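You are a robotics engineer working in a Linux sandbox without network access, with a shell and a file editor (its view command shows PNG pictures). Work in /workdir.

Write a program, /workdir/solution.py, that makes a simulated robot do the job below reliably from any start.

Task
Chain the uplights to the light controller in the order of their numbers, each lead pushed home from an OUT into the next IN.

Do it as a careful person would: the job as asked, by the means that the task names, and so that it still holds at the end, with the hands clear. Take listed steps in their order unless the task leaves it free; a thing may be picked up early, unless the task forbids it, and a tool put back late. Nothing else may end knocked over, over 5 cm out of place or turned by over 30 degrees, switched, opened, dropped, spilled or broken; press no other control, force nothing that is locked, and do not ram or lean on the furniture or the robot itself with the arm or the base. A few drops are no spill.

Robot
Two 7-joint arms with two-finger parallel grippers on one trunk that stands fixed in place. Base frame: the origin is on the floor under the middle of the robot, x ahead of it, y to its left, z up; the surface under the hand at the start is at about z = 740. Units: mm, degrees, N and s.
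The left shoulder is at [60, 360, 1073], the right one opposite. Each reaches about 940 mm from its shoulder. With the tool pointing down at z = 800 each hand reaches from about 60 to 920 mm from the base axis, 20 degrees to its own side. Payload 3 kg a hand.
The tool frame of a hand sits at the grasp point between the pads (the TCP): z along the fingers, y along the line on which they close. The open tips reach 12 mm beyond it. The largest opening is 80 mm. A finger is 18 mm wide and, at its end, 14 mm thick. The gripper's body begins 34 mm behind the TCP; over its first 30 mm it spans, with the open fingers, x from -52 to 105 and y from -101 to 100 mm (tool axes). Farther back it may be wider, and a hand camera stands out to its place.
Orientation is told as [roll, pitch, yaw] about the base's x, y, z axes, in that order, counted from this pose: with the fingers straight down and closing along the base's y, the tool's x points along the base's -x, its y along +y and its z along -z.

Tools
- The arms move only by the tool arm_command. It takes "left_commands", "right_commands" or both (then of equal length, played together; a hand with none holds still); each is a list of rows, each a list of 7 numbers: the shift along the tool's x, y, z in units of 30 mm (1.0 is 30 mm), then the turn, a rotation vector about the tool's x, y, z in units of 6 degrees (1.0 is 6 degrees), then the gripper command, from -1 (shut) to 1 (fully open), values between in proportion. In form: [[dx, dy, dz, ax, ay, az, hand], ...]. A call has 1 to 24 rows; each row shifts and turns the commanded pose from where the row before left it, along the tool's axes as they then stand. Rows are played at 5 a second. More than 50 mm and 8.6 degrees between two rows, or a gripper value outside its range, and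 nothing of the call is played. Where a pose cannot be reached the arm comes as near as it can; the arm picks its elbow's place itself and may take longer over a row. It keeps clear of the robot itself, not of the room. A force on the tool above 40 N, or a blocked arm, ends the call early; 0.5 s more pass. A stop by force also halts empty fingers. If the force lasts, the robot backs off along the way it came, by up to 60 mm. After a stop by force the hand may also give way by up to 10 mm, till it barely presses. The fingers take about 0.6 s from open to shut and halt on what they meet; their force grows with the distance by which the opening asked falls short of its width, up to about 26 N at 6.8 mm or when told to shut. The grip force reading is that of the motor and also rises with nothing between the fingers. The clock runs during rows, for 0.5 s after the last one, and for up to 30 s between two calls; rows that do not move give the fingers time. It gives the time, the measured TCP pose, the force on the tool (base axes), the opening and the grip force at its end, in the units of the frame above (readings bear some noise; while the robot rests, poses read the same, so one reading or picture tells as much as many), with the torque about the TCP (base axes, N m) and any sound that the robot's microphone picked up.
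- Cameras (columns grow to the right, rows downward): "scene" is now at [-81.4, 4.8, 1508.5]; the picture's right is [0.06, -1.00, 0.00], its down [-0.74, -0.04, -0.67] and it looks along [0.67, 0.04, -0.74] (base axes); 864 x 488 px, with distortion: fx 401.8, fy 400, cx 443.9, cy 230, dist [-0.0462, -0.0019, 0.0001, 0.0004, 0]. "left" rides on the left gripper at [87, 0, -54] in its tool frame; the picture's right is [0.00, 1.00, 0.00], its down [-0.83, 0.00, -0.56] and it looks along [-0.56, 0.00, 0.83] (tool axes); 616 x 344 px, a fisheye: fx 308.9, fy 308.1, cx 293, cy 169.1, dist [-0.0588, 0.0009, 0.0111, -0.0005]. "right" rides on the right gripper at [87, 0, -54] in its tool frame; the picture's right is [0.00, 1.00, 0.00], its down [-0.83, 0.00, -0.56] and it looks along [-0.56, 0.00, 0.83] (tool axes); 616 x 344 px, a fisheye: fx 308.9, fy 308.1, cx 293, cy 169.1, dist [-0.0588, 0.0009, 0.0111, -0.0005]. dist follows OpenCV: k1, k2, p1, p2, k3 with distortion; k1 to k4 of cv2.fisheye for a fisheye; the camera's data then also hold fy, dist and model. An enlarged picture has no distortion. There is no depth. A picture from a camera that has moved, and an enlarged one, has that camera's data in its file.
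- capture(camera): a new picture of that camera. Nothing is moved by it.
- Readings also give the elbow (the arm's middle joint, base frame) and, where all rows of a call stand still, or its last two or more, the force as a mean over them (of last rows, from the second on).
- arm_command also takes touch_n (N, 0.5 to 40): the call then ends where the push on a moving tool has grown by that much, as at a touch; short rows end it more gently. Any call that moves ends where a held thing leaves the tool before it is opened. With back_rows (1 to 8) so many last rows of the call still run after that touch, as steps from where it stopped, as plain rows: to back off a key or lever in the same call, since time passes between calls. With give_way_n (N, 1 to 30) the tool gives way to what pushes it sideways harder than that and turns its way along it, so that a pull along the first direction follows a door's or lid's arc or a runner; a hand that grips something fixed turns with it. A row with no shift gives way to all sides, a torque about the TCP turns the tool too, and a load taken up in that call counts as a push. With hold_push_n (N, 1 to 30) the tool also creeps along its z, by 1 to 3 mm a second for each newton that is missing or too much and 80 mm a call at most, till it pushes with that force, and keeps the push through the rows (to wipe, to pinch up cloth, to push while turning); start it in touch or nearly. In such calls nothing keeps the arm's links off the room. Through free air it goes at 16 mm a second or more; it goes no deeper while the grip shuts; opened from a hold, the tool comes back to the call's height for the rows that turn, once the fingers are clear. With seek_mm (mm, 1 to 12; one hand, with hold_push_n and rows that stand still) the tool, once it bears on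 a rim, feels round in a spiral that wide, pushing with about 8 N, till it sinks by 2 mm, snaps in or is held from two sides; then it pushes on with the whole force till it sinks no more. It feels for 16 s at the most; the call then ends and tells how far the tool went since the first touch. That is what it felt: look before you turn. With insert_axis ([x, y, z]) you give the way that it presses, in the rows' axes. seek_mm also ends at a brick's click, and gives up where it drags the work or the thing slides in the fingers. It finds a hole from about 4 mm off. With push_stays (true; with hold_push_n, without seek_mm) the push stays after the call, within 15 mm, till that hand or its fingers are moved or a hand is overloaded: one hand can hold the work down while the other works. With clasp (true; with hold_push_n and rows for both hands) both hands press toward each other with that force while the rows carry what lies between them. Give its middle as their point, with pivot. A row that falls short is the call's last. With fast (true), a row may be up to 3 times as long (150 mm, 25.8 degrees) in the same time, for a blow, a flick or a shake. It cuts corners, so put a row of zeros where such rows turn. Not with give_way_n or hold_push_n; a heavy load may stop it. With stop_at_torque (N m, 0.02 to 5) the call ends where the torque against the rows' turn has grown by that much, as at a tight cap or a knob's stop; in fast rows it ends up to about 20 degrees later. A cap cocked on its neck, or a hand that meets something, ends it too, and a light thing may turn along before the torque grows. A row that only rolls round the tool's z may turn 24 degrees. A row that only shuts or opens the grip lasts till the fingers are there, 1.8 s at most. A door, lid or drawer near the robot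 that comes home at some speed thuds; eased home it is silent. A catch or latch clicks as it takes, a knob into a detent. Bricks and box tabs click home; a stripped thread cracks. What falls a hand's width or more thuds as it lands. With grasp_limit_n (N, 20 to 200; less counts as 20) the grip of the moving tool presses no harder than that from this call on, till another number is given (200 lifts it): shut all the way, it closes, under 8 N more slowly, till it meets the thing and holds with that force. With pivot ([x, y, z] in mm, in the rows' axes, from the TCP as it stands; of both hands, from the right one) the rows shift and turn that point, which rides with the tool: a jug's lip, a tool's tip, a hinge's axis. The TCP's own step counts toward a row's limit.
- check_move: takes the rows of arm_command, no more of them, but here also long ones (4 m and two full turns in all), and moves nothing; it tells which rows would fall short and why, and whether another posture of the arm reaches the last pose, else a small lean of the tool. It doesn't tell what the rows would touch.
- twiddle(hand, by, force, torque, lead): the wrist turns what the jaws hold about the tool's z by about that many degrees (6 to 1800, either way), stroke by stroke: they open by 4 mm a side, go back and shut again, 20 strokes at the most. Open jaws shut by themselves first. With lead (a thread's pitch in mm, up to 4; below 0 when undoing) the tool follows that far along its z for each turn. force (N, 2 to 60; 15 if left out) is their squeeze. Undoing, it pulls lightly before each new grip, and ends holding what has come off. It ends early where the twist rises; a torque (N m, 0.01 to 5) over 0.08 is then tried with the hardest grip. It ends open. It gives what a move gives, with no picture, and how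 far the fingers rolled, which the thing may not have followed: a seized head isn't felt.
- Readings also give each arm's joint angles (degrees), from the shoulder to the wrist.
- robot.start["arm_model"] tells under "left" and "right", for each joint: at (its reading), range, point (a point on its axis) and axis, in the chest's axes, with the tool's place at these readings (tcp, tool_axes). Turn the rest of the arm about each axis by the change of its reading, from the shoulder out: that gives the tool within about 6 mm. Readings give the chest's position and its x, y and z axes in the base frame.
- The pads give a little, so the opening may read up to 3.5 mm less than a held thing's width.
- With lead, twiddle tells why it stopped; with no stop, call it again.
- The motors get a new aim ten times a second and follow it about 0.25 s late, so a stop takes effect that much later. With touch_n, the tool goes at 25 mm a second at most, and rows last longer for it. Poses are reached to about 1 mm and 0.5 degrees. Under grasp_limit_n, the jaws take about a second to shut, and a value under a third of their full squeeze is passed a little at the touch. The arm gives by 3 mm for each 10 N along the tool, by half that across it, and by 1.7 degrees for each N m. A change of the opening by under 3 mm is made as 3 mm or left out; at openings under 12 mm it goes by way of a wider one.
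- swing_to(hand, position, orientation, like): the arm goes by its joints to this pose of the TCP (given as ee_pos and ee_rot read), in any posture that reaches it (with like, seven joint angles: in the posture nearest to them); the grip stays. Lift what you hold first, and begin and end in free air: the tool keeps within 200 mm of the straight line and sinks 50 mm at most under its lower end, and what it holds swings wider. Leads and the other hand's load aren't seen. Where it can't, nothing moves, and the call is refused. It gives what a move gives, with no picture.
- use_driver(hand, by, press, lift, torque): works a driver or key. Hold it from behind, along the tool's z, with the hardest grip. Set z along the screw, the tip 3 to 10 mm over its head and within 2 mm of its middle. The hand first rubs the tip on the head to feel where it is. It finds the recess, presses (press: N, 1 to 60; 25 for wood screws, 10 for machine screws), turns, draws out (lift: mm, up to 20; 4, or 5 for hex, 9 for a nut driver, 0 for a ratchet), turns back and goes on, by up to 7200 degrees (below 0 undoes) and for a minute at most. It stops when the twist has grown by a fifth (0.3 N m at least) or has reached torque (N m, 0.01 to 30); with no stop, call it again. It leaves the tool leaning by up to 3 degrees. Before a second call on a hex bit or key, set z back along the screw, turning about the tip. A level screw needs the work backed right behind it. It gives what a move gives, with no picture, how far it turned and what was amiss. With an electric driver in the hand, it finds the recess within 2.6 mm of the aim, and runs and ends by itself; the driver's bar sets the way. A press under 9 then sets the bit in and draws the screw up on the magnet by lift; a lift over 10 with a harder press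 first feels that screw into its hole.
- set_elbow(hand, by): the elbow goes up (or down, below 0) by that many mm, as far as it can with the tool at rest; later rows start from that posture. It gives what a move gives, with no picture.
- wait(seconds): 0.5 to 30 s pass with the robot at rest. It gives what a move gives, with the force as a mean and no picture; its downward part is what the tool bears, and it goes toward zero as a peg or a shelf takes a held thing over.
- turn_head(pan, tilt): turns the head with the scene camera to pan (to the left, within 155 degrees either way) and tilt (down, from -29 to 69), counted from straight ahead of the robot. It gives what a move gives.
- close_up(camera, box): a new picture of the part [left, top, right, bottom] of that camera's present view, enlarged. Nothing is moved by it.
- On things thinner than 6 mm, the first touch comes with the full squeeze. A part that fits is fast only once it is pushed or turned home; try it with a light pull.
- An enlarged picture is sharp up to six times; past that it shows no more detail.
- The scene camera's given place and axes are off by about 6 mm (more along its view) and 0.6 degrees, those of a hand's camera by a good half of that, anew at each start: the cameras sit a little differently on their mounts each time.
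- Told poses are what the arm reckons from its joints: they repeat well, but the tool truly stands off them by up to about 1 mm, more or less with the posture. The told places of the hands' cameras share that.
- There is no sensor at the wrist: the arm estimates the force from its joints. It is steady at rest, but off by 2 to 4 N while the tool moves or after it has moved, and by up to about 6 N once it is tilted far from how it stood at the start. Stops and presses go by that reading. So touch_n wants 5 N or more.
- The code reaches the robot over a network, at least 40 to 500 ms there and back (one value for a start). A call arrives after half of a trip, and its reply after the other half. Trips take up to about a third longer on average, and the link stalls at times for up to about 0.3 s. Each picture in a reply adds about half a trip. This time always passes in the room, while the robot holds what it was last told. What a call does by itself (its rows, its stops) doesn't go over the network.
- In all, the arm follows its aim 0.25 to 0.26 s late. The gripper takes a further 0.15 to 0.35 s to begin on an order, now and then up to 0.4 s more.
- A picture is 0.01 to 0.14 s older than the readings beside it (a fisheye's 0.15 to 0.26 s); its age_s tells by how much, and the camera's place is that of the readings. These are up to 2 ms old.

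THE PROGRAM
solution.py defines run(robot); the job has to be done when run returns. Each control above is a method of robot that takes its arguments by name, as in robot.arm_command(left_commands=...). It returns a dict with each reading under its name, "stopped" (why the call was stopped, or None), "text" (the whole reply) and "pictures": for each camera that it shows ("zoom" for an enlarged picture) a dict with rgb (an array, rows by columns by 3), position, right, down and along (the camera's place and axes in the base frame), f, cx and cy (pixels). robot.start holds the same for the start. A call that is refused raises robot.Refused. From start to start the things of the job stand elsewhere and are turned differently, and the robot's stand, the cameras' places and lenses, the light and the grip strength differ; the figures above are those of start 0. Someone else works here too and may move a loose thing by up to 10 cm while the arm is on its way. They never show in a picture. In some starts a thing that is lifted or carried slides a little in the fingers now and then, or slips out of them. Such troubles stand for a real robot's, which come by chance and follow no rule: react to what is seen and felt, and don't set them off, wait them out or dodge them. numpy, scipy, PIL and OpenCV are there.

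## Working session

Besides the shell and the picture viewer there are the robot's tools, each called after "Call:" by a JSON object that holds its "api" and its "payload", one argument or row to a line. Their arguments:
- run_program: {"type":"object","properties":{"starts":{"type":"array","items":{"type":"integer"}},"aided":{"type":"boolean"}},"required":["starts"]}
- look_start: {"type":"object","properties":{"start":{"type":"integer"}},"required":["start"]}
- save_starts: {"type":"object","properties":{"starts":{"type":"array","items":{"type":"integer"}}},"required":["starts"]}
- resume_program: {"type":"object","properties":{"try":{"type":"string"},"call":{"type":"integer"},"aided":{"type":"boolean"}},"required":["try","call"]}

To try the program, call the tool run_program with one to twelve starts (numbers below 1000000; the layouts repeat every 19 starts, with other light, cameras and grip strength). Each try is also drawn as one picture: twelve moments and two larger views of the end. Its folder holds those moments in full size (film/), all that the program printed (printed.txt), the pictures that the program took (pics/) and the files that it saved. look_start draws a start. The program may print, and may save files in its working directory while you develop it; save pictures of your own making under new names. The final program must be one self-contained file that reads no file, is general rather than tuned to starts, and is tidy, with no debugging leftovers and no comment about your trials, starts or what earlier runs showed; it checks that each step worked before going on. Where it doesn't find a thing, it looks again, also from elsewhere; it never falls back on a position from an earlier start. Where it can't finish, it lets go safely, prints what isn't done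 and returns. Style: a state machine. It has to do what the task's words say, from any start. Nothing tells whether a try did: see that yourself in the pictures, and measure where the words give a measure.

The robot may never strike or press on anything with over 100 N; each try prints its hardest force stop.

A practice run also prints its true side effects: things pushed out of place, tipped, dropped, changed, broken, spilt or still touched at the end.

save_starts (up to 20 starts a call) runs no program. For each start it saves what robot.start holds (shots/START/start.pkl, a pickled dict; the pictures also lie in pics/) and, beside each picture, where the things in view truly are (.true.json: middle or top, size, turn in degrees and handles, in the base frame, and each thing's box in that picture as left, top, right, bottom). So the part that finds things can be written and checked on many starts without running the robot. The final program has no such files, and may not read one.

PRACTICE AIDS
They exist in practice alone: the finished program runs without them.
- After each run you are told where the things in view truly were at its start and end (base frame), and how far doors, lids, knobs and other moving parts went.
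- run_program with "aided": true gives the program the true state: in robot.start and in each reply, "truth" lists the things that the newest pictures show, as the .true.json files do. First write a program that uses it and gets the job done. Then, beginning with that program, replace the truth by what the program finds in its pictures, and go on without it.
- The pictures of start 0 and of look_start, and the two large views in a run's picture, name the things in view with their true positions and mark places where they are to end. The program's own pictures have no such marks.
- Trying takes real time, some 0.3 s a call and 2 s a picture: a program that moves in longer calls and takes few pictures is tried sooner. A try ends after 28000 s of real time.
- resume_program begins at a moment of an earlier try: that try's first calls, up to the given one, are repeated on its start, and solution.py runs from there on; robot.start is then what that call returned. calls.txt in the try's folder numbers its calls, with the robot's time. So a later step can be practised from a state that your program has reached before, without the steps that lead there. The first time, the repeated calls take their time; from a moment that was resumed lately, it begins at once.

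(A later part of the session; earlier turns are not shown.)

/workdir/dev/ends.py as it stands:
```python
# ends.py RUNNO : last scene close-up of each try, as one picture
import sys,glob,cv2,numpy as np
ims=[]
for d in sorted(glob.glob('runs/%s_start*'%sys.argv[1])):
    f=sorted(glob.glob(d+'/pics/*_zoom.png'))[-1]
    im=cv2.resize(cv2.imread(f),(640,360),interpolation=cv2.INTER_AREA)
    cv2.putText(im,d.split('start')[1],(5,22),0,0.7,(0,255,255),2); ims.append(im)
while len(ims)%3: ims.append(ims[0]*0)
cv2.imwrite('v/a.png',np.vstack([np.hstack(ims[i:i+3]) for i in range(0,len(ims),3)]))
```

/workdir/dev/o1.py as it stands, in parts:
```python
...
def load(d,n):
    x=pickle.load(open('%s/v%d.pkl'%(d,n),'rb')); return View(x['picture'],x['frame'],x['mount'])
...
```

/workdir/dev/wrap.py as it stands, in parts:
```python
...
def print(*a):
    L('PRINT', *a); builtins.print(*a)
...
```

View /workdir/runs/042_start512282/film.png

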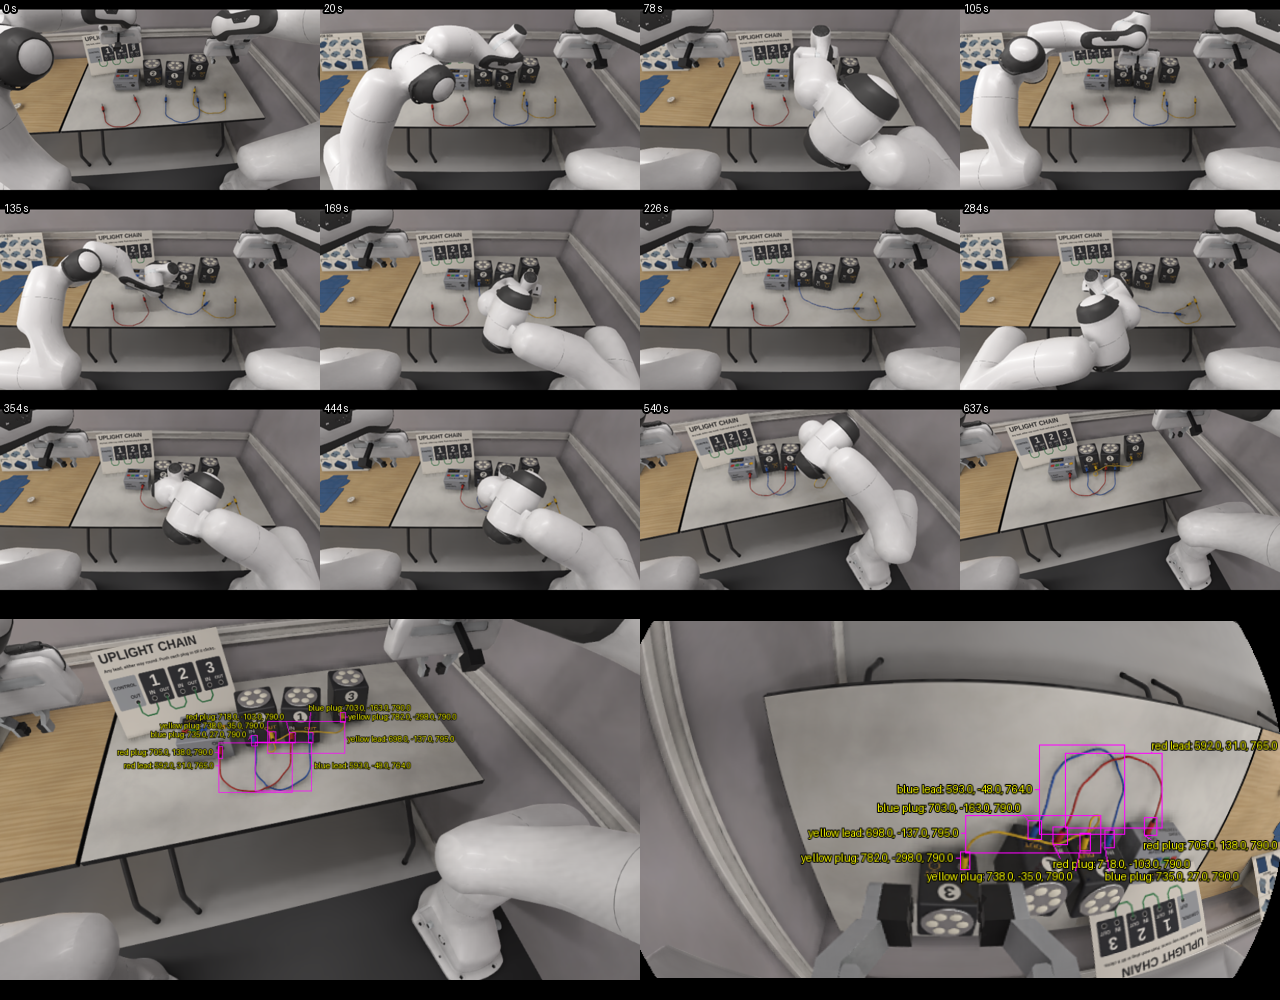

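Call:
{"api": "run_program", "payload": {
  "starts": [676915,97644,93147,63397,255843,320261,765642,56466,596690]
}}

```text
start 676915: the program ran to its end; ended at 582 s after 289 calls; force stops 0; side effects: none; picture: runs/043_start676915/film.png
truly, at the start (base frame, mm): red lead middle [490.0, 171.0, 744.0]; red plug middle [641.0, 233.0, 747.0], turned -108.0 degrees; red plug middle [579.0, 33.0, 748.0], turned -107.0 degrees; blue lead middle [525.0, -13.0, 743.0]; blue plug middle [638.0, 107.0, 747.0], turned -83.0 degrees; blue plug middle [664.0, -101.0, 747.0], turned -83.0 degrees; yellow lead middle [536.0, -282.0, 743.0]; yellow plug middle [667.0, -183.0, 747.0], turned -92.0 degrees; yellow plug middle [658.0, -392.0, 747.0], turned -92.0 degrees; uplight middle [727.0, -275.0, 819.0], turned -92.0 degrees; uplight middle [821.0, 43.0, 819.0], turned -93.0 degrees; light controller middle [849.0, 236.0, 785.0], turned -84.0 degrees; uplight middle [833.0, -122.0, 819.0], turned -95.0 degrees
truly, at the end (base frame, mm): red lead middle [653.0, 49.0, 770.0]; red plug middle [777.0, 184.0, 790.0], turned -84.0 degrees; red plug middle [766.0, -85.0, 790.0], turned -95.0 degrees; blue lead middle [635.0, -30.0, 764.0]; blue plug middle [753.0, 77.0, 790.0], turned -93.0 degrees; blue plug middle [760.0, -146.0, 790.0], turned -96.0 degrees; yellow lead middle [593.0, -98.0, 765.0]; yellow plug middle [751.0, 15.0, 790.0], turned -93.0 degrees; yellow plug middle [657.0, -241.0, 790.0], turned -92.0 degrees

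start 97644: the program ran to its end; ended at 501 s after 243 calls; force stops 0; side effects: none; picture: runs/043_start97644/film.png
truly, at the start (base frame, mm): red lead middle [544.0, 144.0, 744.0]; red plug middle [671.0, 248.0, 747.0], turned -90.0 degrees; red plug middle [670.0, 38.0, 747.0], turned -91.0 degrees; blue lead middle [536.0, 4.0, 743.0]; blue plug middle [670.0, 100.0, 747.0], turned -94.0 degrees; blue plug middle [655.0, -109.0, 747.0], turned -94.0 degrees; yellow lead middle [532.0, -330.0, 743.0]; yellow plug middle [626.0, -194.0, 747.0], turned -74.0 degrees; yellow plug middle [682.0, -397.0, 747.0], turned -74.0 degrees
truly, at the end (base frame, mm): red lead middle [647.0, 50.0, 767.0]; red plug middle [777.0, 175.0, 790.0], turned -84.0 degrees; red plug middle [756.0, -82.0, 790.0], turned -98.0 degrees; blue lead middle [636.0, -16.0, 763.0]; blue plug middle [765.0, 78.0, 790.0], turned -99.0 degrees; blue plug middle [747.0, -144.0, 790.0], turned -98.0 degrees; yellow lead middle [638.0, -92.0, 769.0]; yellow plug middle [754.0, 17.0, 790.0], turned -100.0 degrees; yellow plug middle [750.0, -239.0, 790.0], turned -105.0 degrees

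start 93147: the program ran to its end; ended at 446 s after 229 calls; force stops 0; side effects: none; picture: runs/043_start93147/film.png
truly, at the start (base frame, mm): red lead middle [453.0, 320.0, 743.0]; red plug middle [594.0, 405.0, 747.0], turned -99.0 degrees; red plug middle [562.0, 198.0, 747.0], turned -99.0 degrees; blue lead middle [426.0, -5.0, 743.0]; blue plug middle [535.0, 117.0, 747.0], turned -82.0 degrees; blue plug middle [566.0, -90.0, 747.0], turned -82.0 degrees; yellow lead middle [440.0, -256.0, 743.0]; yellow plug middle [583.0, -174.0, 747.0], turned -100.0 degrees; yellow plug middle [547.0, -381.0, 747.0], turned -100.0 degrees; uplight middle [719.0, 101.0, 819.0], turned -90.0 degrees; uplight middle [705.0, -221.0, 819.0], turned -90.0 degrees; light controller middle [740.0, 290.0, 785.0], turned -91.0 degrees; uplight middle [741.0, -48.0, 819.0], turned -95.0 degrees
truly, at the end (base frame, mm): red lead middle [550.0, 122.0, 771.0]; red plug middle [662.0, 247.0, 790.0], turned -91.0 degrees; red plug middle [674.0, -11.0, 790.0], turned -95.0 degrees; blue lead middle [534.0, 32.0, 763.0]; blue plug middle [648.0, 132.0, 790.0], turned -90.0 degrees; blue plug middle [668.0, -72.0, 790.0], turned -95.0 degrees; yellow lead middle [526.0, -59.0, 767.0]; yellow plug middle [648.0, 70.0, 790.0], turned -90.0 degrees; yellow plug middle [636.0, -190.0, 790.0], turned -90.0 degrees

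start 63397: the program ran to its end; ended at 461 s after 246 calls; force stops 0; side effects: none; picture: runs/043_start63397/film.png
truly, at the start (base frame, mm): red lead middle [426.0, 381.0, 741.0]; red plug middle [536.0, 502.0, 747.0], turned -82.0 degrees; red plug middle [565.0, 295.0, 747.0], turned -82.0 degrees; blue lead middle [508.0, 179.0, 743.0]; blue plug middle [664.0, 231.0, 747.0], turned -111.0 degrees; blue plug middle [588.0, 35.0, 747.0], turned -111.0 degrees; yellow lead middle [404.0, -23.0, 736.0]; yellow plug middle [521.0, 91.0, 748.0], turned -85.0 degrees; yellow plug middle [539.0, -116.0, 747.0], turned -85.0 degrees; uplight middle [781.0, 37.0, 819.0], turned -88.0 degrees; uplight middle [812.0, -111.0, 819.0], turned -91.0 degrees; light controller middle [791.0, 384.0, 785.0], turned -89.0 degrees
truly, at the end (base frame, mm): red lead middle [600.0, 201.0, 766.0]; red plug middle [713.0, 338.0, 790.0], turned -89.0 degrees; red plug middle [711.0, 66.0, 790.0], turned -88.0 degrees; blue lead middle [607.0, 120.0, 763.0]; blue plug middle [743.0, 224.0, 790.0], turned -91.0 degrees; blue plug middle [711.0, 4.0, 790.0], turned -88.0 degrees; yellow lead middle [621.0, 46.0, 771.0]; yellow plug middle [742.0, 162.0, 790.0], turned -91.0 degrees; yellow plug middle [742.0, -79.0, 790.0], turned -90.0 degrees

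start 255843: the program ran to its end; ended at 534 s after 248 calls; force stops 0; side effects: none; picture: runs/043_start255843/film.png
truly, at the start (base frame, mm): red lead middle [498.0, 282.0, 744.0]; red plug middle [566.0, 431.0, 747.0], turned -63.0 degrees; red plug middle [657.0, 248.0, 748.0], turned -65.0 degrees; blue lead middle [545.0, 111.0, 743.0]; blue plug middle [692.0, 189.0, 747.0], turned -102.0 degrees; blue plug middle [647.0, -16.0, 747.0], turned -102.0 degrees; yellow lead middle [514.0, -220.0, 743.0]; yellow plug middle [605.0, -83.0, 747.0], turned -73.0 degrees; yellow plug middle [665.0, -284.0, 747.0], turned -73.0 degrees; uplight middle [838.0, 155.0, 819.0], turned -92.0 degrees; light controller middle [832.0, 369.0, 785.0], turned -82.0 degrees; uplight middle [839.0, -196.0, 819.0], turned -107.0 degrees; uplight middle [821.0, -12.0, 819.0], turned -98.0 degrees
truly, at the end (base frame, mm): red lead middle [645.0, 172.0, 768.0]; red plug middle [761.0, 314.0, 790.0], turned -82.0 degrees; red plug middle [756.0, 28.0, 790.0], turned -98.0 degrees; blue lead middle [637.0, 88.0, 763.0]; blue plug middle [769.0, 189.0, 790.0], turned -92.0 degrees; blue plug middle [748.0, -34.0, 790.0], turned -98.0 degrees; yellow lead middle [656.0, 0.0, 771.0]; yellow plug middle [766.0, 127.0, 790.0], turned -92.0 degrees; yellow plug middle [781.0, -146.0, 790.0], turned -106.0 degrees

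start 320261: the program ran to its end; ended at 529 s after 282 calls; force stops 0; side effects: none; picture: runs/043_start320261/film.png
truly, at the start (base frame, mm): red lead middle [460.0, 301.0, 743.0]; red plug middle [603.0, 381.0, 747.0], turned -101.0 degrees; red plug middle [564.0, 175.0, 747.0], turned -101.0 degrees; blue lead middle [488.0, -16.0, 743.0]; blue plug middle [603.0, 101.0, 747.0], turned -84.0 degrees; blue plug middle [625.0, -108.0, 747.0], turned -84.0 degrees; yellow lead middle [506.0, -385.0, 743.0]; yellow plug middle [576.0, -236.0, 747.0], turned -65.0 degrees; yellow plug middle [665.0, -426.0, 747.0], turned -65.0 degrees; uplight middle [789.0, 47.0, 819.0], turned -83.0 degrees; light controller middle [771.0, 223.0, 785.0], turned -85.0 degrees; uplight middle [783.0, -109.0, 819.0], turned -88.0 degrees
truly, at the end (base frame, mm): red lead middle [586.0, 42.0, 768.0]; red plug middle [712.0, -81.0, 790.0], turned -88.0 degrees; red plug middle [697.0, 171.0, 790.0], turned 95.0 degrees; blue lead middle [592.0, -44.0, 763.0]; blue plug middle [716.0, 69.0, 790.0], turned -83.0 degrees; blue plug middle [715.0, -143.0, 790.0], turned -88.0 degrees; yellow lead middle [602.0, -129.0, 774.0]; yellow plug middle [723.0, 7.0, 790.0], turned -83.0 degrees; yellow plug middle [719.0, -262.0, 790.0], turned -93.0 degrees
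Setback in aim: the yellow plug is hidden or sits badly in the fingers
Setback in aim: the yellow plug is hidden or sits badly in the fingers

start 765642: the program ran to its end; ended at 445 s after 227 calls; force stops 0; side effects: none; picture: runs/043_start765642/film.png
truly, at the start (base frame, mm): red lead middle [411.0, 326.0, 743.0]; red plug middle [486.0, 473.0, 747.0], turned -67.0 degrees; red plug middle [568.0, 280.0, 747.0], turned -67.0 degrees; blue lead middle [446.0, 91.0, 743.0]; blue plug middle [561.0, 209.0, 747.0], turned -84.0 degrees; blue plug middle [583.0, 0.0, 747.0], turned -84.0 degrees; yellow lead middle [432.0, -233.0, 743.0]; yellow plug middle [512.0, -89.0, 747.0], turned -69.0 degrees; yellow plug middle [588.0, -285.0, 747.0], turned -69.0 degrees; uplight middle [747.0, -197.0, 819.0], turned -103.0 degrees; uplight middle [731.0, -11.0, 819.0], turned -102.0 degrees; light controller middle [727.0, 349.0, 785.0], turned -95.0 degrees
truly, at the end (base frame, mm): red lead middle [544.0, 182.0, 770.0]; red plug middle [647.0, 311.0, 790.0], turned -95.0 degrees; red plug middle [669.0, 34.0, 790.0], turned -102.0 degrees; blue lead middle [534.0, 81.0, 763.0]; blue plug middle [662.0, 181.0, 790.0], turned -80.0 degrees; blue plug middle [657.0, -27.0, 790.0], turned -102.0 degrees; yellow lead middle [559.0, -19.0, 770.0]; yellow plug middle [673.0, 120.0, 790.0], turned -80.0 degrees; yellow plug middle [685.0, -151.0, 790.0], turned -103.0 degrees

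start 56466: the program ran to its end; ended at 495 s after 241 calls; force stops 0; side effects: none; picture: runs/043_start56466/film.png
truly, at the start (base frame, mm): red lead middle [524.0, 240.0, 743.0]; red plug middle [623.0, 371.0, 747.0], turned -77.0 degrees; red plug middle [670.0, 166.0, 747.0], turned -77.0 degrees; blue lead middle [542.0, -37.0, 743.0]; blue plug middle [618.0, 108.0, 747.0], turned -67.0 degrees; blue plug middle [699.0, -85.0, 747.0], turned -67.0 degrees; yellow lead middle [507.0, -265.0, 743.0]; yellow plug middle [646.0, -176.0, 747.0], turned -97.0 degrees; yellow plug middle [620.0, -385.0, 747.0], turned -97.0 degrees
truly, at the end (base frame, mm): red lead middle [655.0, 64.0, 768.0]; red plug middle [762.0, 209.0, 790.0], turned -84.0 degrees; red plug middle [774.0, -77.0, 790.0], turned -96.0 degrees; blue lead middle [652.0, -12.0, 764.0]; blue plug middle [776.0, 86.0, 790.0], turned -99.0 degrees; blue plug middle [768.0, -138.0, 790.0], turned -96.0 degrees; yellow lead middle [643.0, -103.0, 768.0]; yellow plug middle [767.0, 24.0, 790.0], turned -99.0 degrees; yellow plug middle [740.0, -250.0, 790.0], turned -91.0 degrees

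start 596690: the program ran to its end; ended at 502 s after 256 calls; force stops 0; side effects: none; picture: runs/043_start596690/film.png
truly, at the start (base frame, mm): red lead middle [504.0, 437.0, 743.0]; red plug middle [654.0, 503.0, 747.0], turned -106.0 degrees; red plug middle [596.0, 301.0, 747.0], turned -106.0 degrees; blue lead middle [468.0, 124.0, 743.0]; blue plug middle [589.0, 235.0, 747.0], turned -87.0 degrees; blue plug middle [599.0, 26.0, 747.0], turned -87.0 degrees; yellow lead middle [454.0, -137.0, 743.0]; yellow plug middle [604.0, -69.0, 747.0], turned -105.0 degrees; yellow plug middle [549.0, -271.0, 747.0], turned -105.0 degrees; uplight middle [736.0, -161.0, 819.0], turned -107.0 degrees; uplight middle [763.0, 35.0, 819.0], turned -87.0 degrees; light controller middle [730.0, 359.0, 785.0], turned -84.0 degrees
truly, at the end (base frame, mm): red lead middle [556.0, 176.0, 769.0]; red plug middle [692.0, 62.0, 790.0], turned -87.0 degrees; red plug middle [658.0, 307.0, 790.0], turned 96.0 degrees; blue lead middle [567.0, 104.0, 764.0]; blue plug middle [683.0, 216.0, 790.0], turned -89.0 degrees; blue plug middle [695.0, 0.0, 790.0], turned -87.0 degrees; yellow lead middle [562.0, 34.0, 771.0]; yellow plug middle [686.0, 154.0, 790.0], turned -89.0 degrees; yellow plug middle [678.0, -111.0, 790.0], turned -107.0 degrees
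```

```bash
cd /workdir; cmp solution.py /tmp/final_042.py && echo same; python3 dev/ends.py 043; for d in runs/043_*; do echo "== $d"; cat $d/printed.txt; done
```

```text
same
== runs/043_start255843
== runs/043_start320261
Setback in aim: the yellow plug is hidden or sits badly in the fingers
Setback in aim: the yellow plug is hidden or sits badly in the fingers
== runs/043_start56466
== runs/043_start596690
== runs/043_start63397
== runs/043_start676915
== runs/043_start765642
== runs/043_start93147
== runs/043_start97644
```

View /workdir/v/a.png

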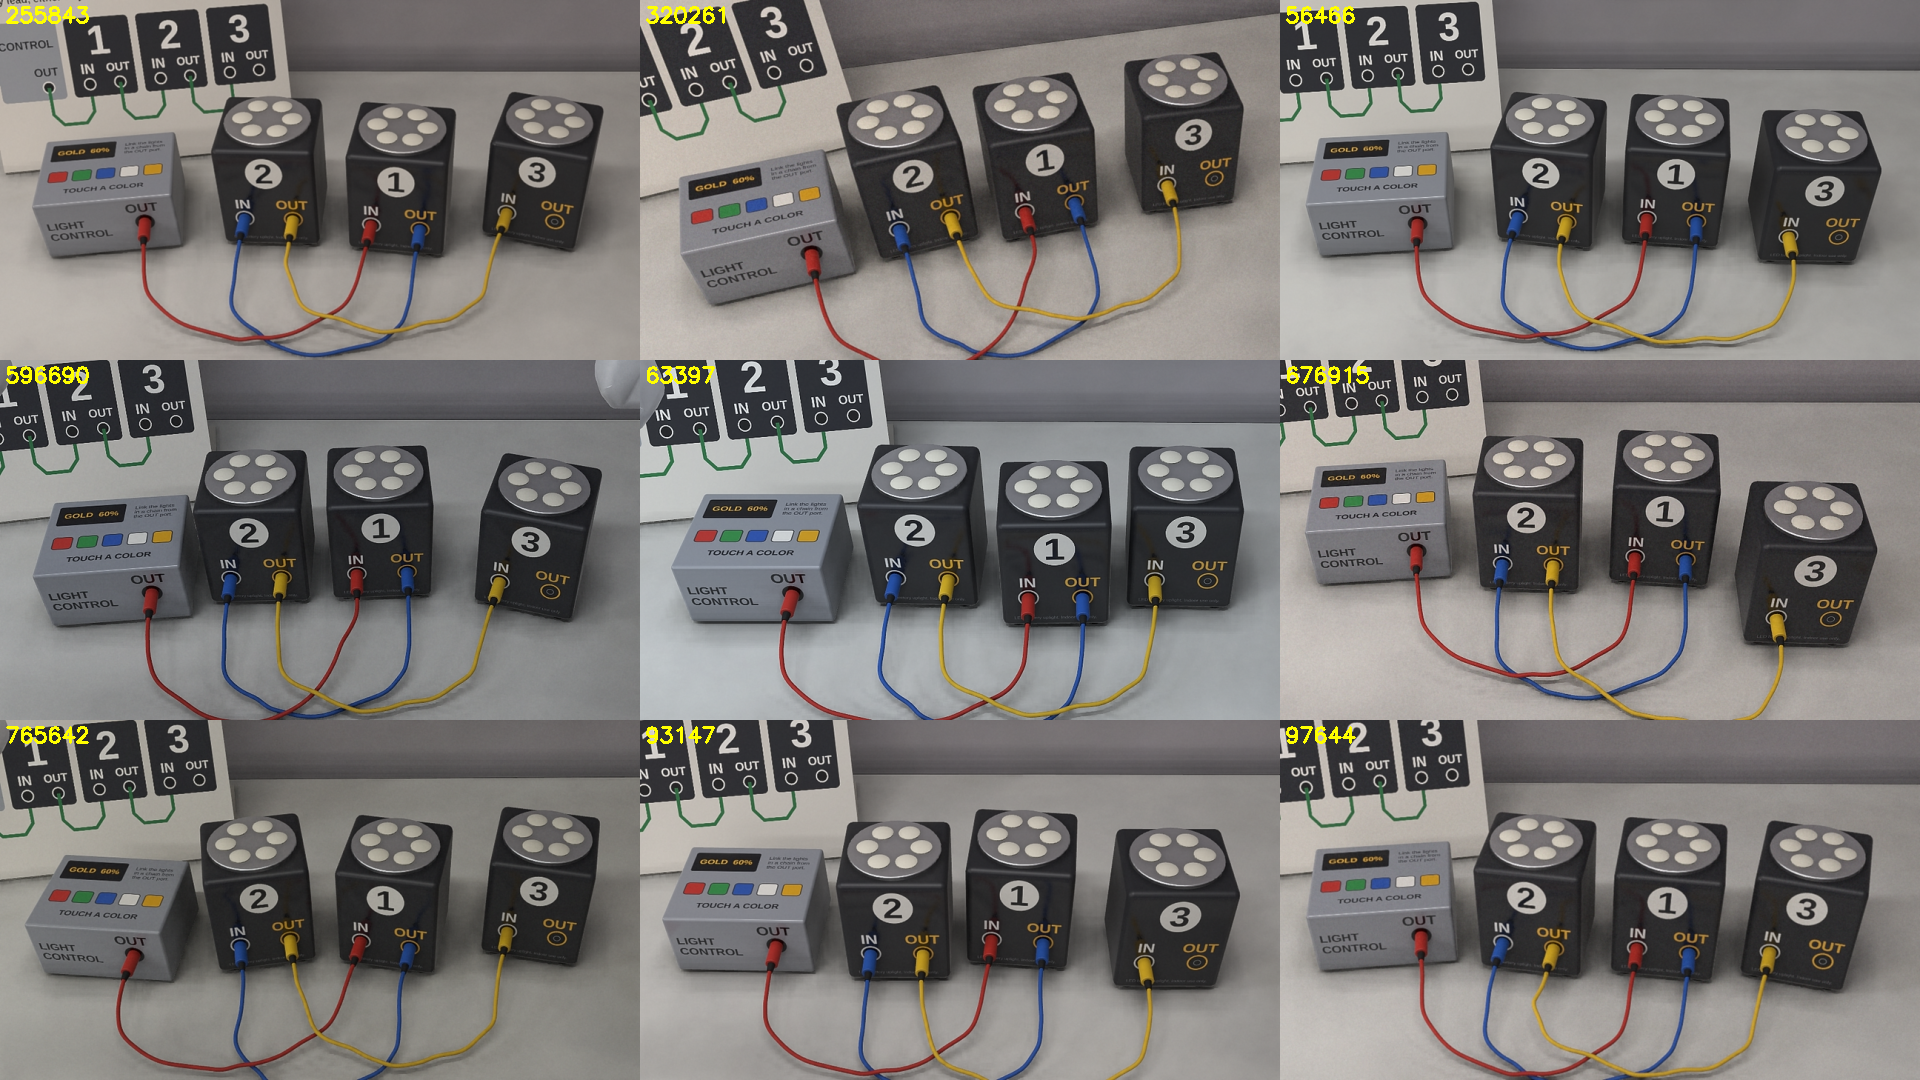

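```bash
cd /workdir && cat > dev/endm.py <<'E'
# device shifts from the true end plug places of runs 042/043
import pickle,numpy as np
L=pickle.load(open('dev/layouts.pkl','rb'))
# start: plugs in order C.OUT, 2.IN, 2.OUT, 1.IN, 1.OUT, 3.IN as (x,y,turned)
E={760423:[(726,187,-87),(709,49,-78),(723,-12,-77),(749,-82,-101),(736,-142,-102),(677,-269,-89)],
512282:[(705,138,-94),(735,27,-87),(738,-35,93),(718,-103,-105),(703,-163,-105),(782,-298,-94)],
583059:[(725,320,-83),(687,231,-91),(686,169,-91),(701,62,-83),(708,1,-84),(780,-109,-99)],
833246:[(730,149,-89),(730,31,-83),(738,-31,-82),(731,-107,-109),(711,-165,-109),(732,-307,87)],
939087:[(749,208,-84),(749,109,-91),(748,47,-91),(778,-38,-94),(773,-100,-94),(785,-200,-86)],
785490:[(756,235,-87),(769,117,-85),(776,55,-85),(777,-22,-104),(763,-82,-104),(832,-196,81)],
828457:[(654,245,-90),(640,114,-83),(648,53,-83),(650,-40,-96),(645,-102,-95),(618,-212,-85)],
215109:[(709,261,-90),(727,133,-95),(722,71,-95),(743,-21,-97),(735,-83,-98),(732,-182,-89)],
794910:[(661,238,-87),(646,114,-82),(655,52,-81),(649,-27,-91),(647,-89,-91),(757,-193,98)],
37692:[(753,232,-94),(791,129,-95),(785,67,-95),(750,-28,-93),(748,-90,-93),(833,-208,-109)],
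676915:[(777,184,-84),(753,77,-93),(751,15,-93),(766,-85,-95),(760,-146,-96),(657,-241,-92)],
97644:[(777,175,-84),(765,78,-99),(754,17,-100),(756,-82,-98),(747,-144,-98),(750,-239,-105)],
93147:[(662,247,-91),(648,132,-90),(648,70,-90),(674,-11,-95),(668,-72,-95),(636,-190,-90)],
63397:[(713,338,-89),(743,224,-91),(742,162,-91),(711,66,-88),(711,4,-88),(742,-79,-90)],
255843:[(761,314,-82),(769,189,-92),(766,127,-92),(756,28,-98),(748,-34,-98),(781,-146,-106)],
320261:[(697,171,95),(716,69,-83),(723,7,-83),(712,-81,-88),(715,-143,-88),(719,-262,-93)],
765642:[(647,311,-95),(662,181,-80),(673,120,-80),(669,34,-102),(657,-27,-102),(685,-151,-103)],
56466:[(762,209,-84),(776,86,-99),(767,24,-99),(774,-77,-96),(768,-138,-96),(740,-250,-91)],
596690:[(658,307,96),(683,216,-89),(686,154,-89),(692,62,-87),(695,0,-87),(678,-111,-107)]}
print(type(L), L[0][0])
pickle.dump(E,open('/tmp/E.pkl','wb'))
E
python3 dev/endm.py; cat dev/lay.py | head -30
```

```text
<class 'dict'> [('controller', array([662., 290., 740.]), 0.0), ('uplight', array([650.96586552,  84.38316604, 740.        ]), 7.0), ('uplight', array([655.84238154, -71.46697105, 740.        ]), -6.0), ('uplight', array([ 628.84238154, -242.53302895,  740.        ]), 6.0)]
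import json,numpy as np,cv2,pickle
def layout(i):
    T={}
    for c in('scene','left','right'):
        for a in json.load(open(f'/workdir/shots/{i}/pics/000_{c}.true.json'))['things']:
            T[(a['name'],tuple(a['centre']))]=a
    T=list(T.values())
    dev=sorted([a for a in T if a['name'] in('uplight','light controller')],key=lambda a:-a['centre'][1])
    return dev,[a for a in T if 'plug' in a['name']],[a for a in T if 'lead' in a['name']],[a for a in T if 'chart' in a['name']]
if __name__=='__main__':
  tiles=[]
  for i in range(19):
    dev,pl,ld,ch=layout(i)
    print(i,[(int(a['centre'][0]),int(a['centre'][1]),int(a['yaw']+90)) for a in dev],[(a['centre'],a['size'],a['yaw']) for a in ch])
    im=np.full((260,460,3),255,np.uint8); s=.4
    px=lambda p:(int(230-(p[1]-20)*s),int(260-(p[0]-380)*s))
    for a in dev:
        t=np.radians(a['yaw']); u=np.array([np.cos(t),np.sin(t)]); v=np.array([-u[1],u[0]])
        c=np.array(a['centre'][:2]); w,d=a['size'][0]/2,a['size'][1]/2
        cv2.polylines(im,[np.array([px(c+u*w*x+v*d*y) for x,y in((1,1),(1,-1),(-1,-1),(-1,1))])],True,(0,0,0))
    for a in pl:
        t=np.radians(a['yaw']+90); u=np.array([np.cos(t),np.sin(t)]); c=np.array(a['centre'][:2])
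        cv2.line(im,px(c-37*u),px(c+37*u),{'r':(0,0,255),'b':(255,0,0),'y':(0,200,220)}[a['name'][0]],4)
    cv2.putText(im,str(i),(5,20),0,.7,(0,0,255),2); cv2.rectangle(im,(0,0),(459,259),(200,200,200))
    tiles.append(im)
  tiles.append(tiles[0]*0)
  cv2.imwrite('v/a.png',np.vstack([np.hstack(tiles[j:j+4]) for j in range(0,20,4)]))
```

```bash
cd /workdir && cat >> dev/endm.py <<'E'
worst=[0,0]
for s,P in E.items():
    out=[]
    for (kind,face,yaw),(x,y,t),lat,half in zip(L[s%19][0],[P[0],P[1],P[3],P[5]],[-44.8,31,31,31],[70,62.5,62.5,62.5]):
        a=((t+90)+90)%180-90
        f=lambda d:np.array([np.cos(np.radians(d)),np.sin(np.radians(d))])
        l=lambda d:f(d+90)
        c0=face[:2]+half*f(yaw)
        c1=np.array([x,y])+(half+7)*f(a)-lat*l(a)
        d=c1-c0
        out.append('%4.0f mm (%+3.0f deep) %+3.0f deg'%(np.hypot(*d),d@f(a),a-yaw))
        worst=[max(worst[0],np.hypot(*d)),max(worst[1],abs(a-yaw))]
    print('%7d L%2d |'%(s,s%19),' | '.join(out))
print(worst)
E
python3 dev/endm.py | tail -21; python3 -m pyflakes solution.py 2>&1 | head; grep -n -i -E "open\(|pickle|truth|imwrite|trial|start [0-9]|layout" solution.py | head
```

```text
<class 'dict'> [('controller', array([662., 290., 740.]), 0.0), ('uplight', array([650.96586552,  84.38316604, 740.        ]), 7.0), ('uplight', array([655.84238154, -71.46697105, 740.        ]), -6.0), ('uplight', array([ 628.84238154, -242.53302895,  740.        ]), 6.0)]
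 760423 L 5 |    1 mm ( -0 deep)  -1 deg |   14 mm (+13 deep) +10 deg |   12 mm (+12 deep)  +1 deg |    2 mm ( -2 deep)  +0 deg
 512282 L 4 |    1 mm ( -1 deep)  +0 deg |    1 mm ( -1 deep)  +0 deg |    6 mm ( +4 deep)  -6 deg |    1 mm ( -1 deep)  +0 deg
 583059 L 6 |    9 mm ( -8 deep)  +2 deg |    1 mm ( -0 deep)  +0 deg |    0 mm ( -0 deep)  +0 deg |   15 mm (+13 deep) +14 deg
 833246 L 1 |    1 mm ( -1 deep)  +0 deg |    0 mm ( -0 deep)  -1 deg |    1 mm ( -1 deep)  +1 deg |    1 mm ( -0 deep)  +0 deg
 939087 L12 |    1 mm ( -1 deep)  +0 deg |    0 mm ( -0 deep)  +0 deg |    4 mm ( +4 deep)  +0 deg |    1 mm ( -1 deep)  +0 deg
 785490 L11 |    2 mm ( -2 deep)  +3 deg |    4 mm ( +4 deep)  +1 deg |    6 mm ( +4 deep)  +2 deg |    8 mm ( +8 deep)  -1 deg
 828457 L 0 |    1 mm ( -1 deep)  +0 deg |    0 mm ( -0 deep)  +0 deg |    2 mm ( -2 deep)  +0 deg |    1 mm ( -1 deep)  -1 deg
 215109 L10 |    0 mm ( +0 deep)  +0 deg |    1 mm ( -1 deep)  +0 deg |    1 mm ( +0 deep)  +1 deg |    1 mm ( +0 deep)  +0 deg
 794910 L 7 |    1 mm ( -0 deep)  +0 deg |    0 mm ( +0 deep)  +0 deg |    1 mm ( -0 deep)  +0 deg |    0 mm ( +0 deep)  +0 deg
  37692 L15 |    9 mm ( +7 deep)  +1 deg |   10 mm ( +9 deep)  +1 deg |    4 mm ( +4 deep)  -6 deg |    4 mm ( +4 deep)  +6 deg
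 676915 L 2 |    6 mm ( +5 deep)  +1 deg |    7 mm ( +7 deep)  -1 deg |    9 mm ( +9 deep)  +1 deg |    2 mm ( -2 deep)  +0 deg
  97644 L 3 |    3 mm ( -0 deep)  +1 deg |    3 mm ( +2 deep)  +1 deg |    2 mm ( +2 deep)  -2 deg |    0 mm ( +0 deep)  +0 deg
  93147 L 9 |    1 mm ( -0 deep)  +0 deg |    2 mm ( -2 deep)  +0 deg |    0 mm ( -0 deep)  +0 deg |    0 mm ( +0 deep)  +0 deg
  63397 L13 |    9 mm ( -9 deep)  +1 deg |    5 mm ( -1 deep)  +1 deg
 255843 L 8 |    1 mm ( -1 deep)  +0 deg |    1 mm ( -1 deep)  +0 deg |    3 mm ( +0 deep)  +0 deg |    5 mm ( +0 deep)  +2 deg
 320261 L16 |    1 mm ( -1 deep)  +0 deg |    1 mm ( -0 deep)  +0 deg |    1 mm ( -0 deep)  +0 deg |    2 mm ( -2 deep)  -1 deg
 765642 L18 |    1 mm ( +1 deep)  +0 deg |    1 mm ( -1 deep)  +0 deg |    1 mm ( -1 deep)  +0 deg |    1 mm ( -1 deep)  +0 deg
  56466 L17 |    1 mm ( -0 deep)  +1 deg |    1 mm ( -0 deep)  +0 deg |    8 mm ( +8 deep)  -2 deg |   10 mm (+10 deep)  +1 deg
 596690 L14 |    1 mm ( -0 deep)  +0 deg |    1 mm ( -1 deep)  -1 deg |    0 mm ( +0 deep)  +0 deg |    1 mm ( -1 deep)  +0 deg
[np.float64(14.533002218084807), 14.0]
python3.13: No module named pyflakes
```

```bash
cd /workdir && python3 - <<'E'
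import numpy as np,pickle,cv2,glob
L=pickle.load(open('dev/layouts.pkl','rb')); print(L[13][0]); print(L[6][0])
f=lambda d:np.array([np.cos(np.radians(d)),np.sin(np.radians(d))])
for n,c,t,p,half,lat in [('583059 C',(796,374),-83,(725,320),70,-44.8),('63397 C',(791,384),-89,(713,338),70,-44.8),('63397 1.IN',(781,37),-88,(711,66),62.5,31),('63397 1.OUT',(781,37),-88,(711,4),62.5,-31),('63397 3.IN',(812,-111),-91,(742,-79),62.5,31)]:
    a=t+90; print(n,'plug minus home place',np.round(np.array(p)-(np.array(c)-(half+7)*f(a)+lat*f(a+90)),1))
z=sorted(glob.glob('runs/043_start63397/pics/*_zoom.png'))
cv2.imwrite('v/a.png',np.vstack([cv2.imread(z[0]),cv2.imread(z[-1])]))
E
grep -n "met something above" -B32 -A22 solution.py
```

```text
[('controller', array([728.08736015, 384.25647172, 740.        ]), np.float64(0.0)), ('uplight', array([750.62543346, 188.93769026, 740.        ]), np.float64(-2.0))]
[('controller', array([733.43931385, 372.3733254 , 740.        ]), np.float64(5.0)), ('uplight', array([693.50951905, 199.0907754 , 740.        ]), -1.0), ('uplight', array([711.96586552,  32.38316604, 740.        ]), 7.0), ('uplight', array([ 774.46844666, -117.57930447,  740.        ]), -23.0)]
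583059 C plug minus home place [-0.  -0.1]
63397 C plug minus home place [-1.8  0.1]
63397 1.IN plug minus home place [0.5 0.4]
63397 1.OUT plug minus home place [-1.6  0.4]
63397 3.IN plug minus home place [-1.1 -0.2]
1774-        return self.let_go
1775-
1776-    def inspect(self):
1777-        """Looks at the plug from above and chooses a grasp, which counts as failed until the plug is lifted."""
1778-        errand, bench = self.errand, self.bench
1779-        arm, colour, middle = errand.arm, errand.plug.colour, errand.plug.middle
1780-        arm.swing(arm.overview(errand.plug), errand.postures)
1781-        view = arm.look(corners(errand.plug.tail, [115.0, 115.0, 0.0]))
1782-        ground = Ground(view, *square(middle, 150.0), bench.devices, 1.5)
1783-        found = [plug for plug in ground.plugs(colour) if length(plug.middle - middle) < 30.0]
1784-        if not found:
1785-            raise Setback("the %s plug isn't where it was" % colour)
1786-        errand.plug = fit_plug(view, found[0], (3.0, 3.0, 0.1, 0.1, 5.0), (3.0, 1.5))[0]
1787-        cord = cord_from(errand.plug, ground.points()[colour])
1788-        clutter = clutter_round(errand.plug, cord, ground, bench)
1789-        errand.choose_grasp(cord, clutter, self.failed)
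1790-        self.failed.append(errand.grasp.pose)
1791-        errand.choose_way(clutter)
1792-        arm.prepare(errand.way())
1793-        return self.take
1794-
1795-    def holds(self):
1796-        return -3.0 < self.errand.arm.opening - self.errand.thickness < 1.2
1797-
1798-    def close_on(self, pose, opening, name):
1799-        """Brings the fingers down round a plug and shuts them."""
1800-        arm = self.errand.arm
1801-        near, top = way_up(pose, ABOVE_ALL, opening, self.bench.obstacles)
1802-        arm.asked = opening
1803-        arm.move(top, near)
1804-        arm.settle(drawn_back(pose, 18.0))
1805-        if arm.feel_to(pose, 4.0) > 3.0:
1806:            raise Setback("the fingers met something above the %s plug" % name)
1807-        arm.grip(0.0)
1808-        if not self.holds():
1809-            raise Setback("the fingers missed the %s plug" % name)
1810-
1811-    def take(self):
1812-        """Takes the plug and lifts it."""
1813-        errand = self.errand
1814-        arm, grasp = errand.arm, errand.grasp
1815-        self.close_on(grasp.pose, grasp.opening, errand.plug.colour)
1816-        errand.hold = grasp.hold
1817-        arm.move(*errand.lifting, step=20.0)
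1818-        if not self.holds():
1819-            raise Setback("the %s plug slipped out" % errand.plug.colour)
1820-        self.failed.pop()
1821-        return self.lay_down if errand.shifting else self.aim
1822-
1823-    def lay_down(self):
1824-        """Lays the plug where it can be taken well."""
1825-        errand, obstacles = self.errand, self.bench.obstacles
1826-        arm, hold, errand.hold = errand.arm, errand.hold, None
1827-        top, near, place = errand.lowering
1828-        arm.move(*route(arm.pose, top, errand.thickness, obstacles, hold), near, step=20.0)
```

View /workdir/v/a.png

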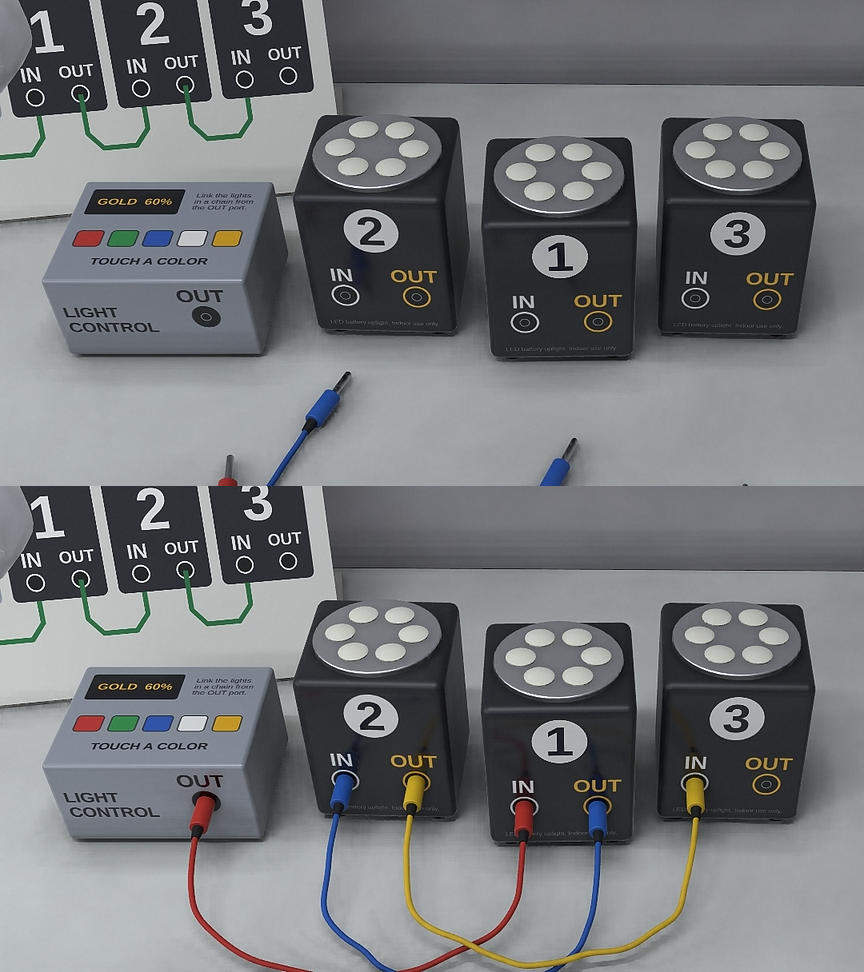

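```bash
cd /workdir; cp /tmp/final_042.py dev/final_042.py; cat > solution.py <<'E'
def run(robot):
    print(robot.start.get("stopped"))
    print(robot.start.get("text"))
E
grep -n "def feel_to" -A28 dev/final_042.py; grep -n "def settle" -A16 dev/final_042.py
```

```text
963:    def feel_to(self, pose, step, force=7.0):
964-        """Goes to the pose slowly, halting at a touch, and tells by how much it stayed short."""
965-        self.follow([pose], step, touch_n=force)
966-        return length(self.pose[0] - pose[0])
967-
968-    def grip(self, opening):
969-        self.asked = float(opening)
970-        self.play([self.row()])
971-
972-    def travel(self, pose):
973-        """From above the devices to another pose above them."""
974-        now, then = self.pose[0][2], pose[0][2]
975-        self.move(at_height(self.pose, max(now, ABOVE_ALL)), at_height(pose, (max(now, then) + then) / 2), pose)
976-
977-    def overview(self, plug):
978-        """A pose high above a plug from which the hand's camera sees it."""
979-        yaw = float(np.clip(plug.yaw, -60.0, 60.0))
980-        poses = [at_height((plug.middle - back * heading(way), hand_axes(way, tilt)), SWING_HEIGHT)
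981-                 for back, tilt in ((20.0, -10.0), (70.0, 0.0), (120.0, 12.0), (170.0, 24.0)) for way in (yaw, 0.0)]
982-        return next((pose for pose in poses if self.spare_reach(pose) > 50.0), poses[-1])
983-
984-    def swing(self, pose, postures):
985-        """From high above the table to another such pose, in the first of the postures that the arm can get into."""
986-        orientation = Rotation.from_matrix(pose[1] @ hand_axes(0.0, 0.0)).as_euler("xyz", degrees=True)
987-        for _ in range(2):
988-            for angles in postures:
989-                with contextlib.suppress(self.line.robot.Refused):
990-                    self.line.order("swing_to", hand=self.name, position=pose[0].tolist(),
991-                                    orientation=orientation.tolist(), like=angles.tolist())
958:    def settle(self, pose):
959-        for _ in range(2):
960-            if not self.is_at(pose, 0.6, 0.5):
961-                self.follow([pose], 10.0)
962-
963-    def feel_to(self, pose, step, force=7.0):
964-        """Goes to the pose slowly, halting at a touch, and tells by how much it stayed short."""
965-        self.follow([pose], step, touch_n=force)
966-        return length(self.pose[0] - pose[0])
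967-
968-    def grip(self, opening):
969-        self.asked = float(opening)
970-        self.play([self.row()])
971-
972-    def travel(self, pose):
973-        """From above the devices to another pose above them."""
974-        now, then = self.pose[0][2], pose[0][2]
```

Call:
{"api": "resume_program", "payload": {
  "try": "042_start512282",
  "call": 243,
  "aided": true
}}

```text
start 512282: the program ran to its end; ended at 476 s after 0 calls; force stops 0; side effects: up yellow lead a is still touched; picture: runs/044_start512282/film.png
truly, at the start (base frame, mm): red lead middle [477.0, 185.0, 743.0]; red plug middle [564.0, 324.0, 747.0], turned -72.0 degrees; red plug middle [630.0, 125.0, 747.0], turned -72.0 degrees; blue lead middle [476.0, -170.0, 744.0]; blue plug middle [614.0, -79.0, 747.0], turned -96.0 degrees; blue plug middle [591.0, -289.0, 748.0], turned -96.0 degrees; yellow lead middle [530.0, -351.0, 743.0]; yellow plug middle [683.0, -289.0, 747.0], turned -108.0 degrees; yellow plug middle [619.0, -489.0, 747.0], turned -108.0 degrees; light controller middle [786.0, 178.0, 785.0], turned -94.0 degrees; uplight middle [807.0, -1.0, 819.0], turned -87.0 degrees; uplight middle [772.0, -153.0, 819.0], turned -99.0 degrees; uplight middle [850.0, -334.0, 819.0], turned -94.0 degrees
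truly, at the end (base frame, mm): red lead middle [592.0, 31.0, 765.0]; red plug middle [705.0, 138.0, 790.0], turned -94.0 degrees; red plug middle [718.0, -103.0, 790.0], turned -105.0 degrees; blue lead middle [593.0, -48.0, 764.0]; blue plug middle [734.0, 26.0, 790.0], turned -87.0 degrees; blue plug middle [703.0, -163.0, 790.0], turned -106.0 degrees; yellow lead middle [494.0, -408.0, 744.0]; yellow plug middle [584.0, -441.0, 748.0], turned -142.0 degrees; yellow plug middle [616.0, -488.0, 748.0], turned -92.0 degrees; uplight middle [850.0, -334.0, 819.0], turned -94.0 degrees; uplight middle [778.0, -152.0, 819.0], turned -105.0 degrees
stopped in row 5 (right hand): the force on the tool changed by as much as was asked; the commanded pose now lies on the row's line, as far along as the tool got
clock: 476.2
left_ee_pos: [379.9, 339.9, 1200.1]
left_ee_rot: [0.0, -0.1, 0.0]
left_ft_force: [-1.4, 0.2, 0.5]
left_ft_torque: [-0.1, 0.13, -0.03]
left_opening: 23.4
left_finger_force: 0.0
left_joint angles: [0.9, -43.5, 1.9, 138.6, 1.3, 84.8, 2.1]
left_elbow: [-97.9, 360.0, 1359.1]
right_ee_pos: [590.5, -486.0, 759.5]
right_ee_rot: [0.1, -28.3, -2.6]
right_ft_force: [-1.8, -2.0, 0.6]
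right_ft_torque: [0.29, -0.23, 0.04]
right_opening: 26.5
right_finger_force: 0.1
right_joint angles: [52.6, 60.3, -57.8, 128.3, 121.9, 40.7, -90.4]
right_elbow: [295.0, -167.0, 1191.3]
right joints allow a turn about the tool's z of: [290.0, -140.0]
chest position: [-0.1, -0.1, 1073.1]
chest axes: [[1.0, 0.0, 0.0], [0.0, 1.0, 0.0], [0.0, 0.0, 1.0]]
head pan, tilt: [0.0, 45.1]
stopped in row 5 (right hand): the force on the tool changed by as much as was asked; the commanded pose now lies on the row's line, as far along as the tool got
```

```bash
cd /workdir && cp /tmp/final_042.py solution.py && cmp solution.py runs/042_start512282/solution.py && cmp solution.py runs/043_start596690/solution.py && echo "identical to the tested file" && python3 -c "import solution; print(callable(solution.run))" && wc -l solution.py
```

```text
identical to the tested file
True
1953 solution.py
```

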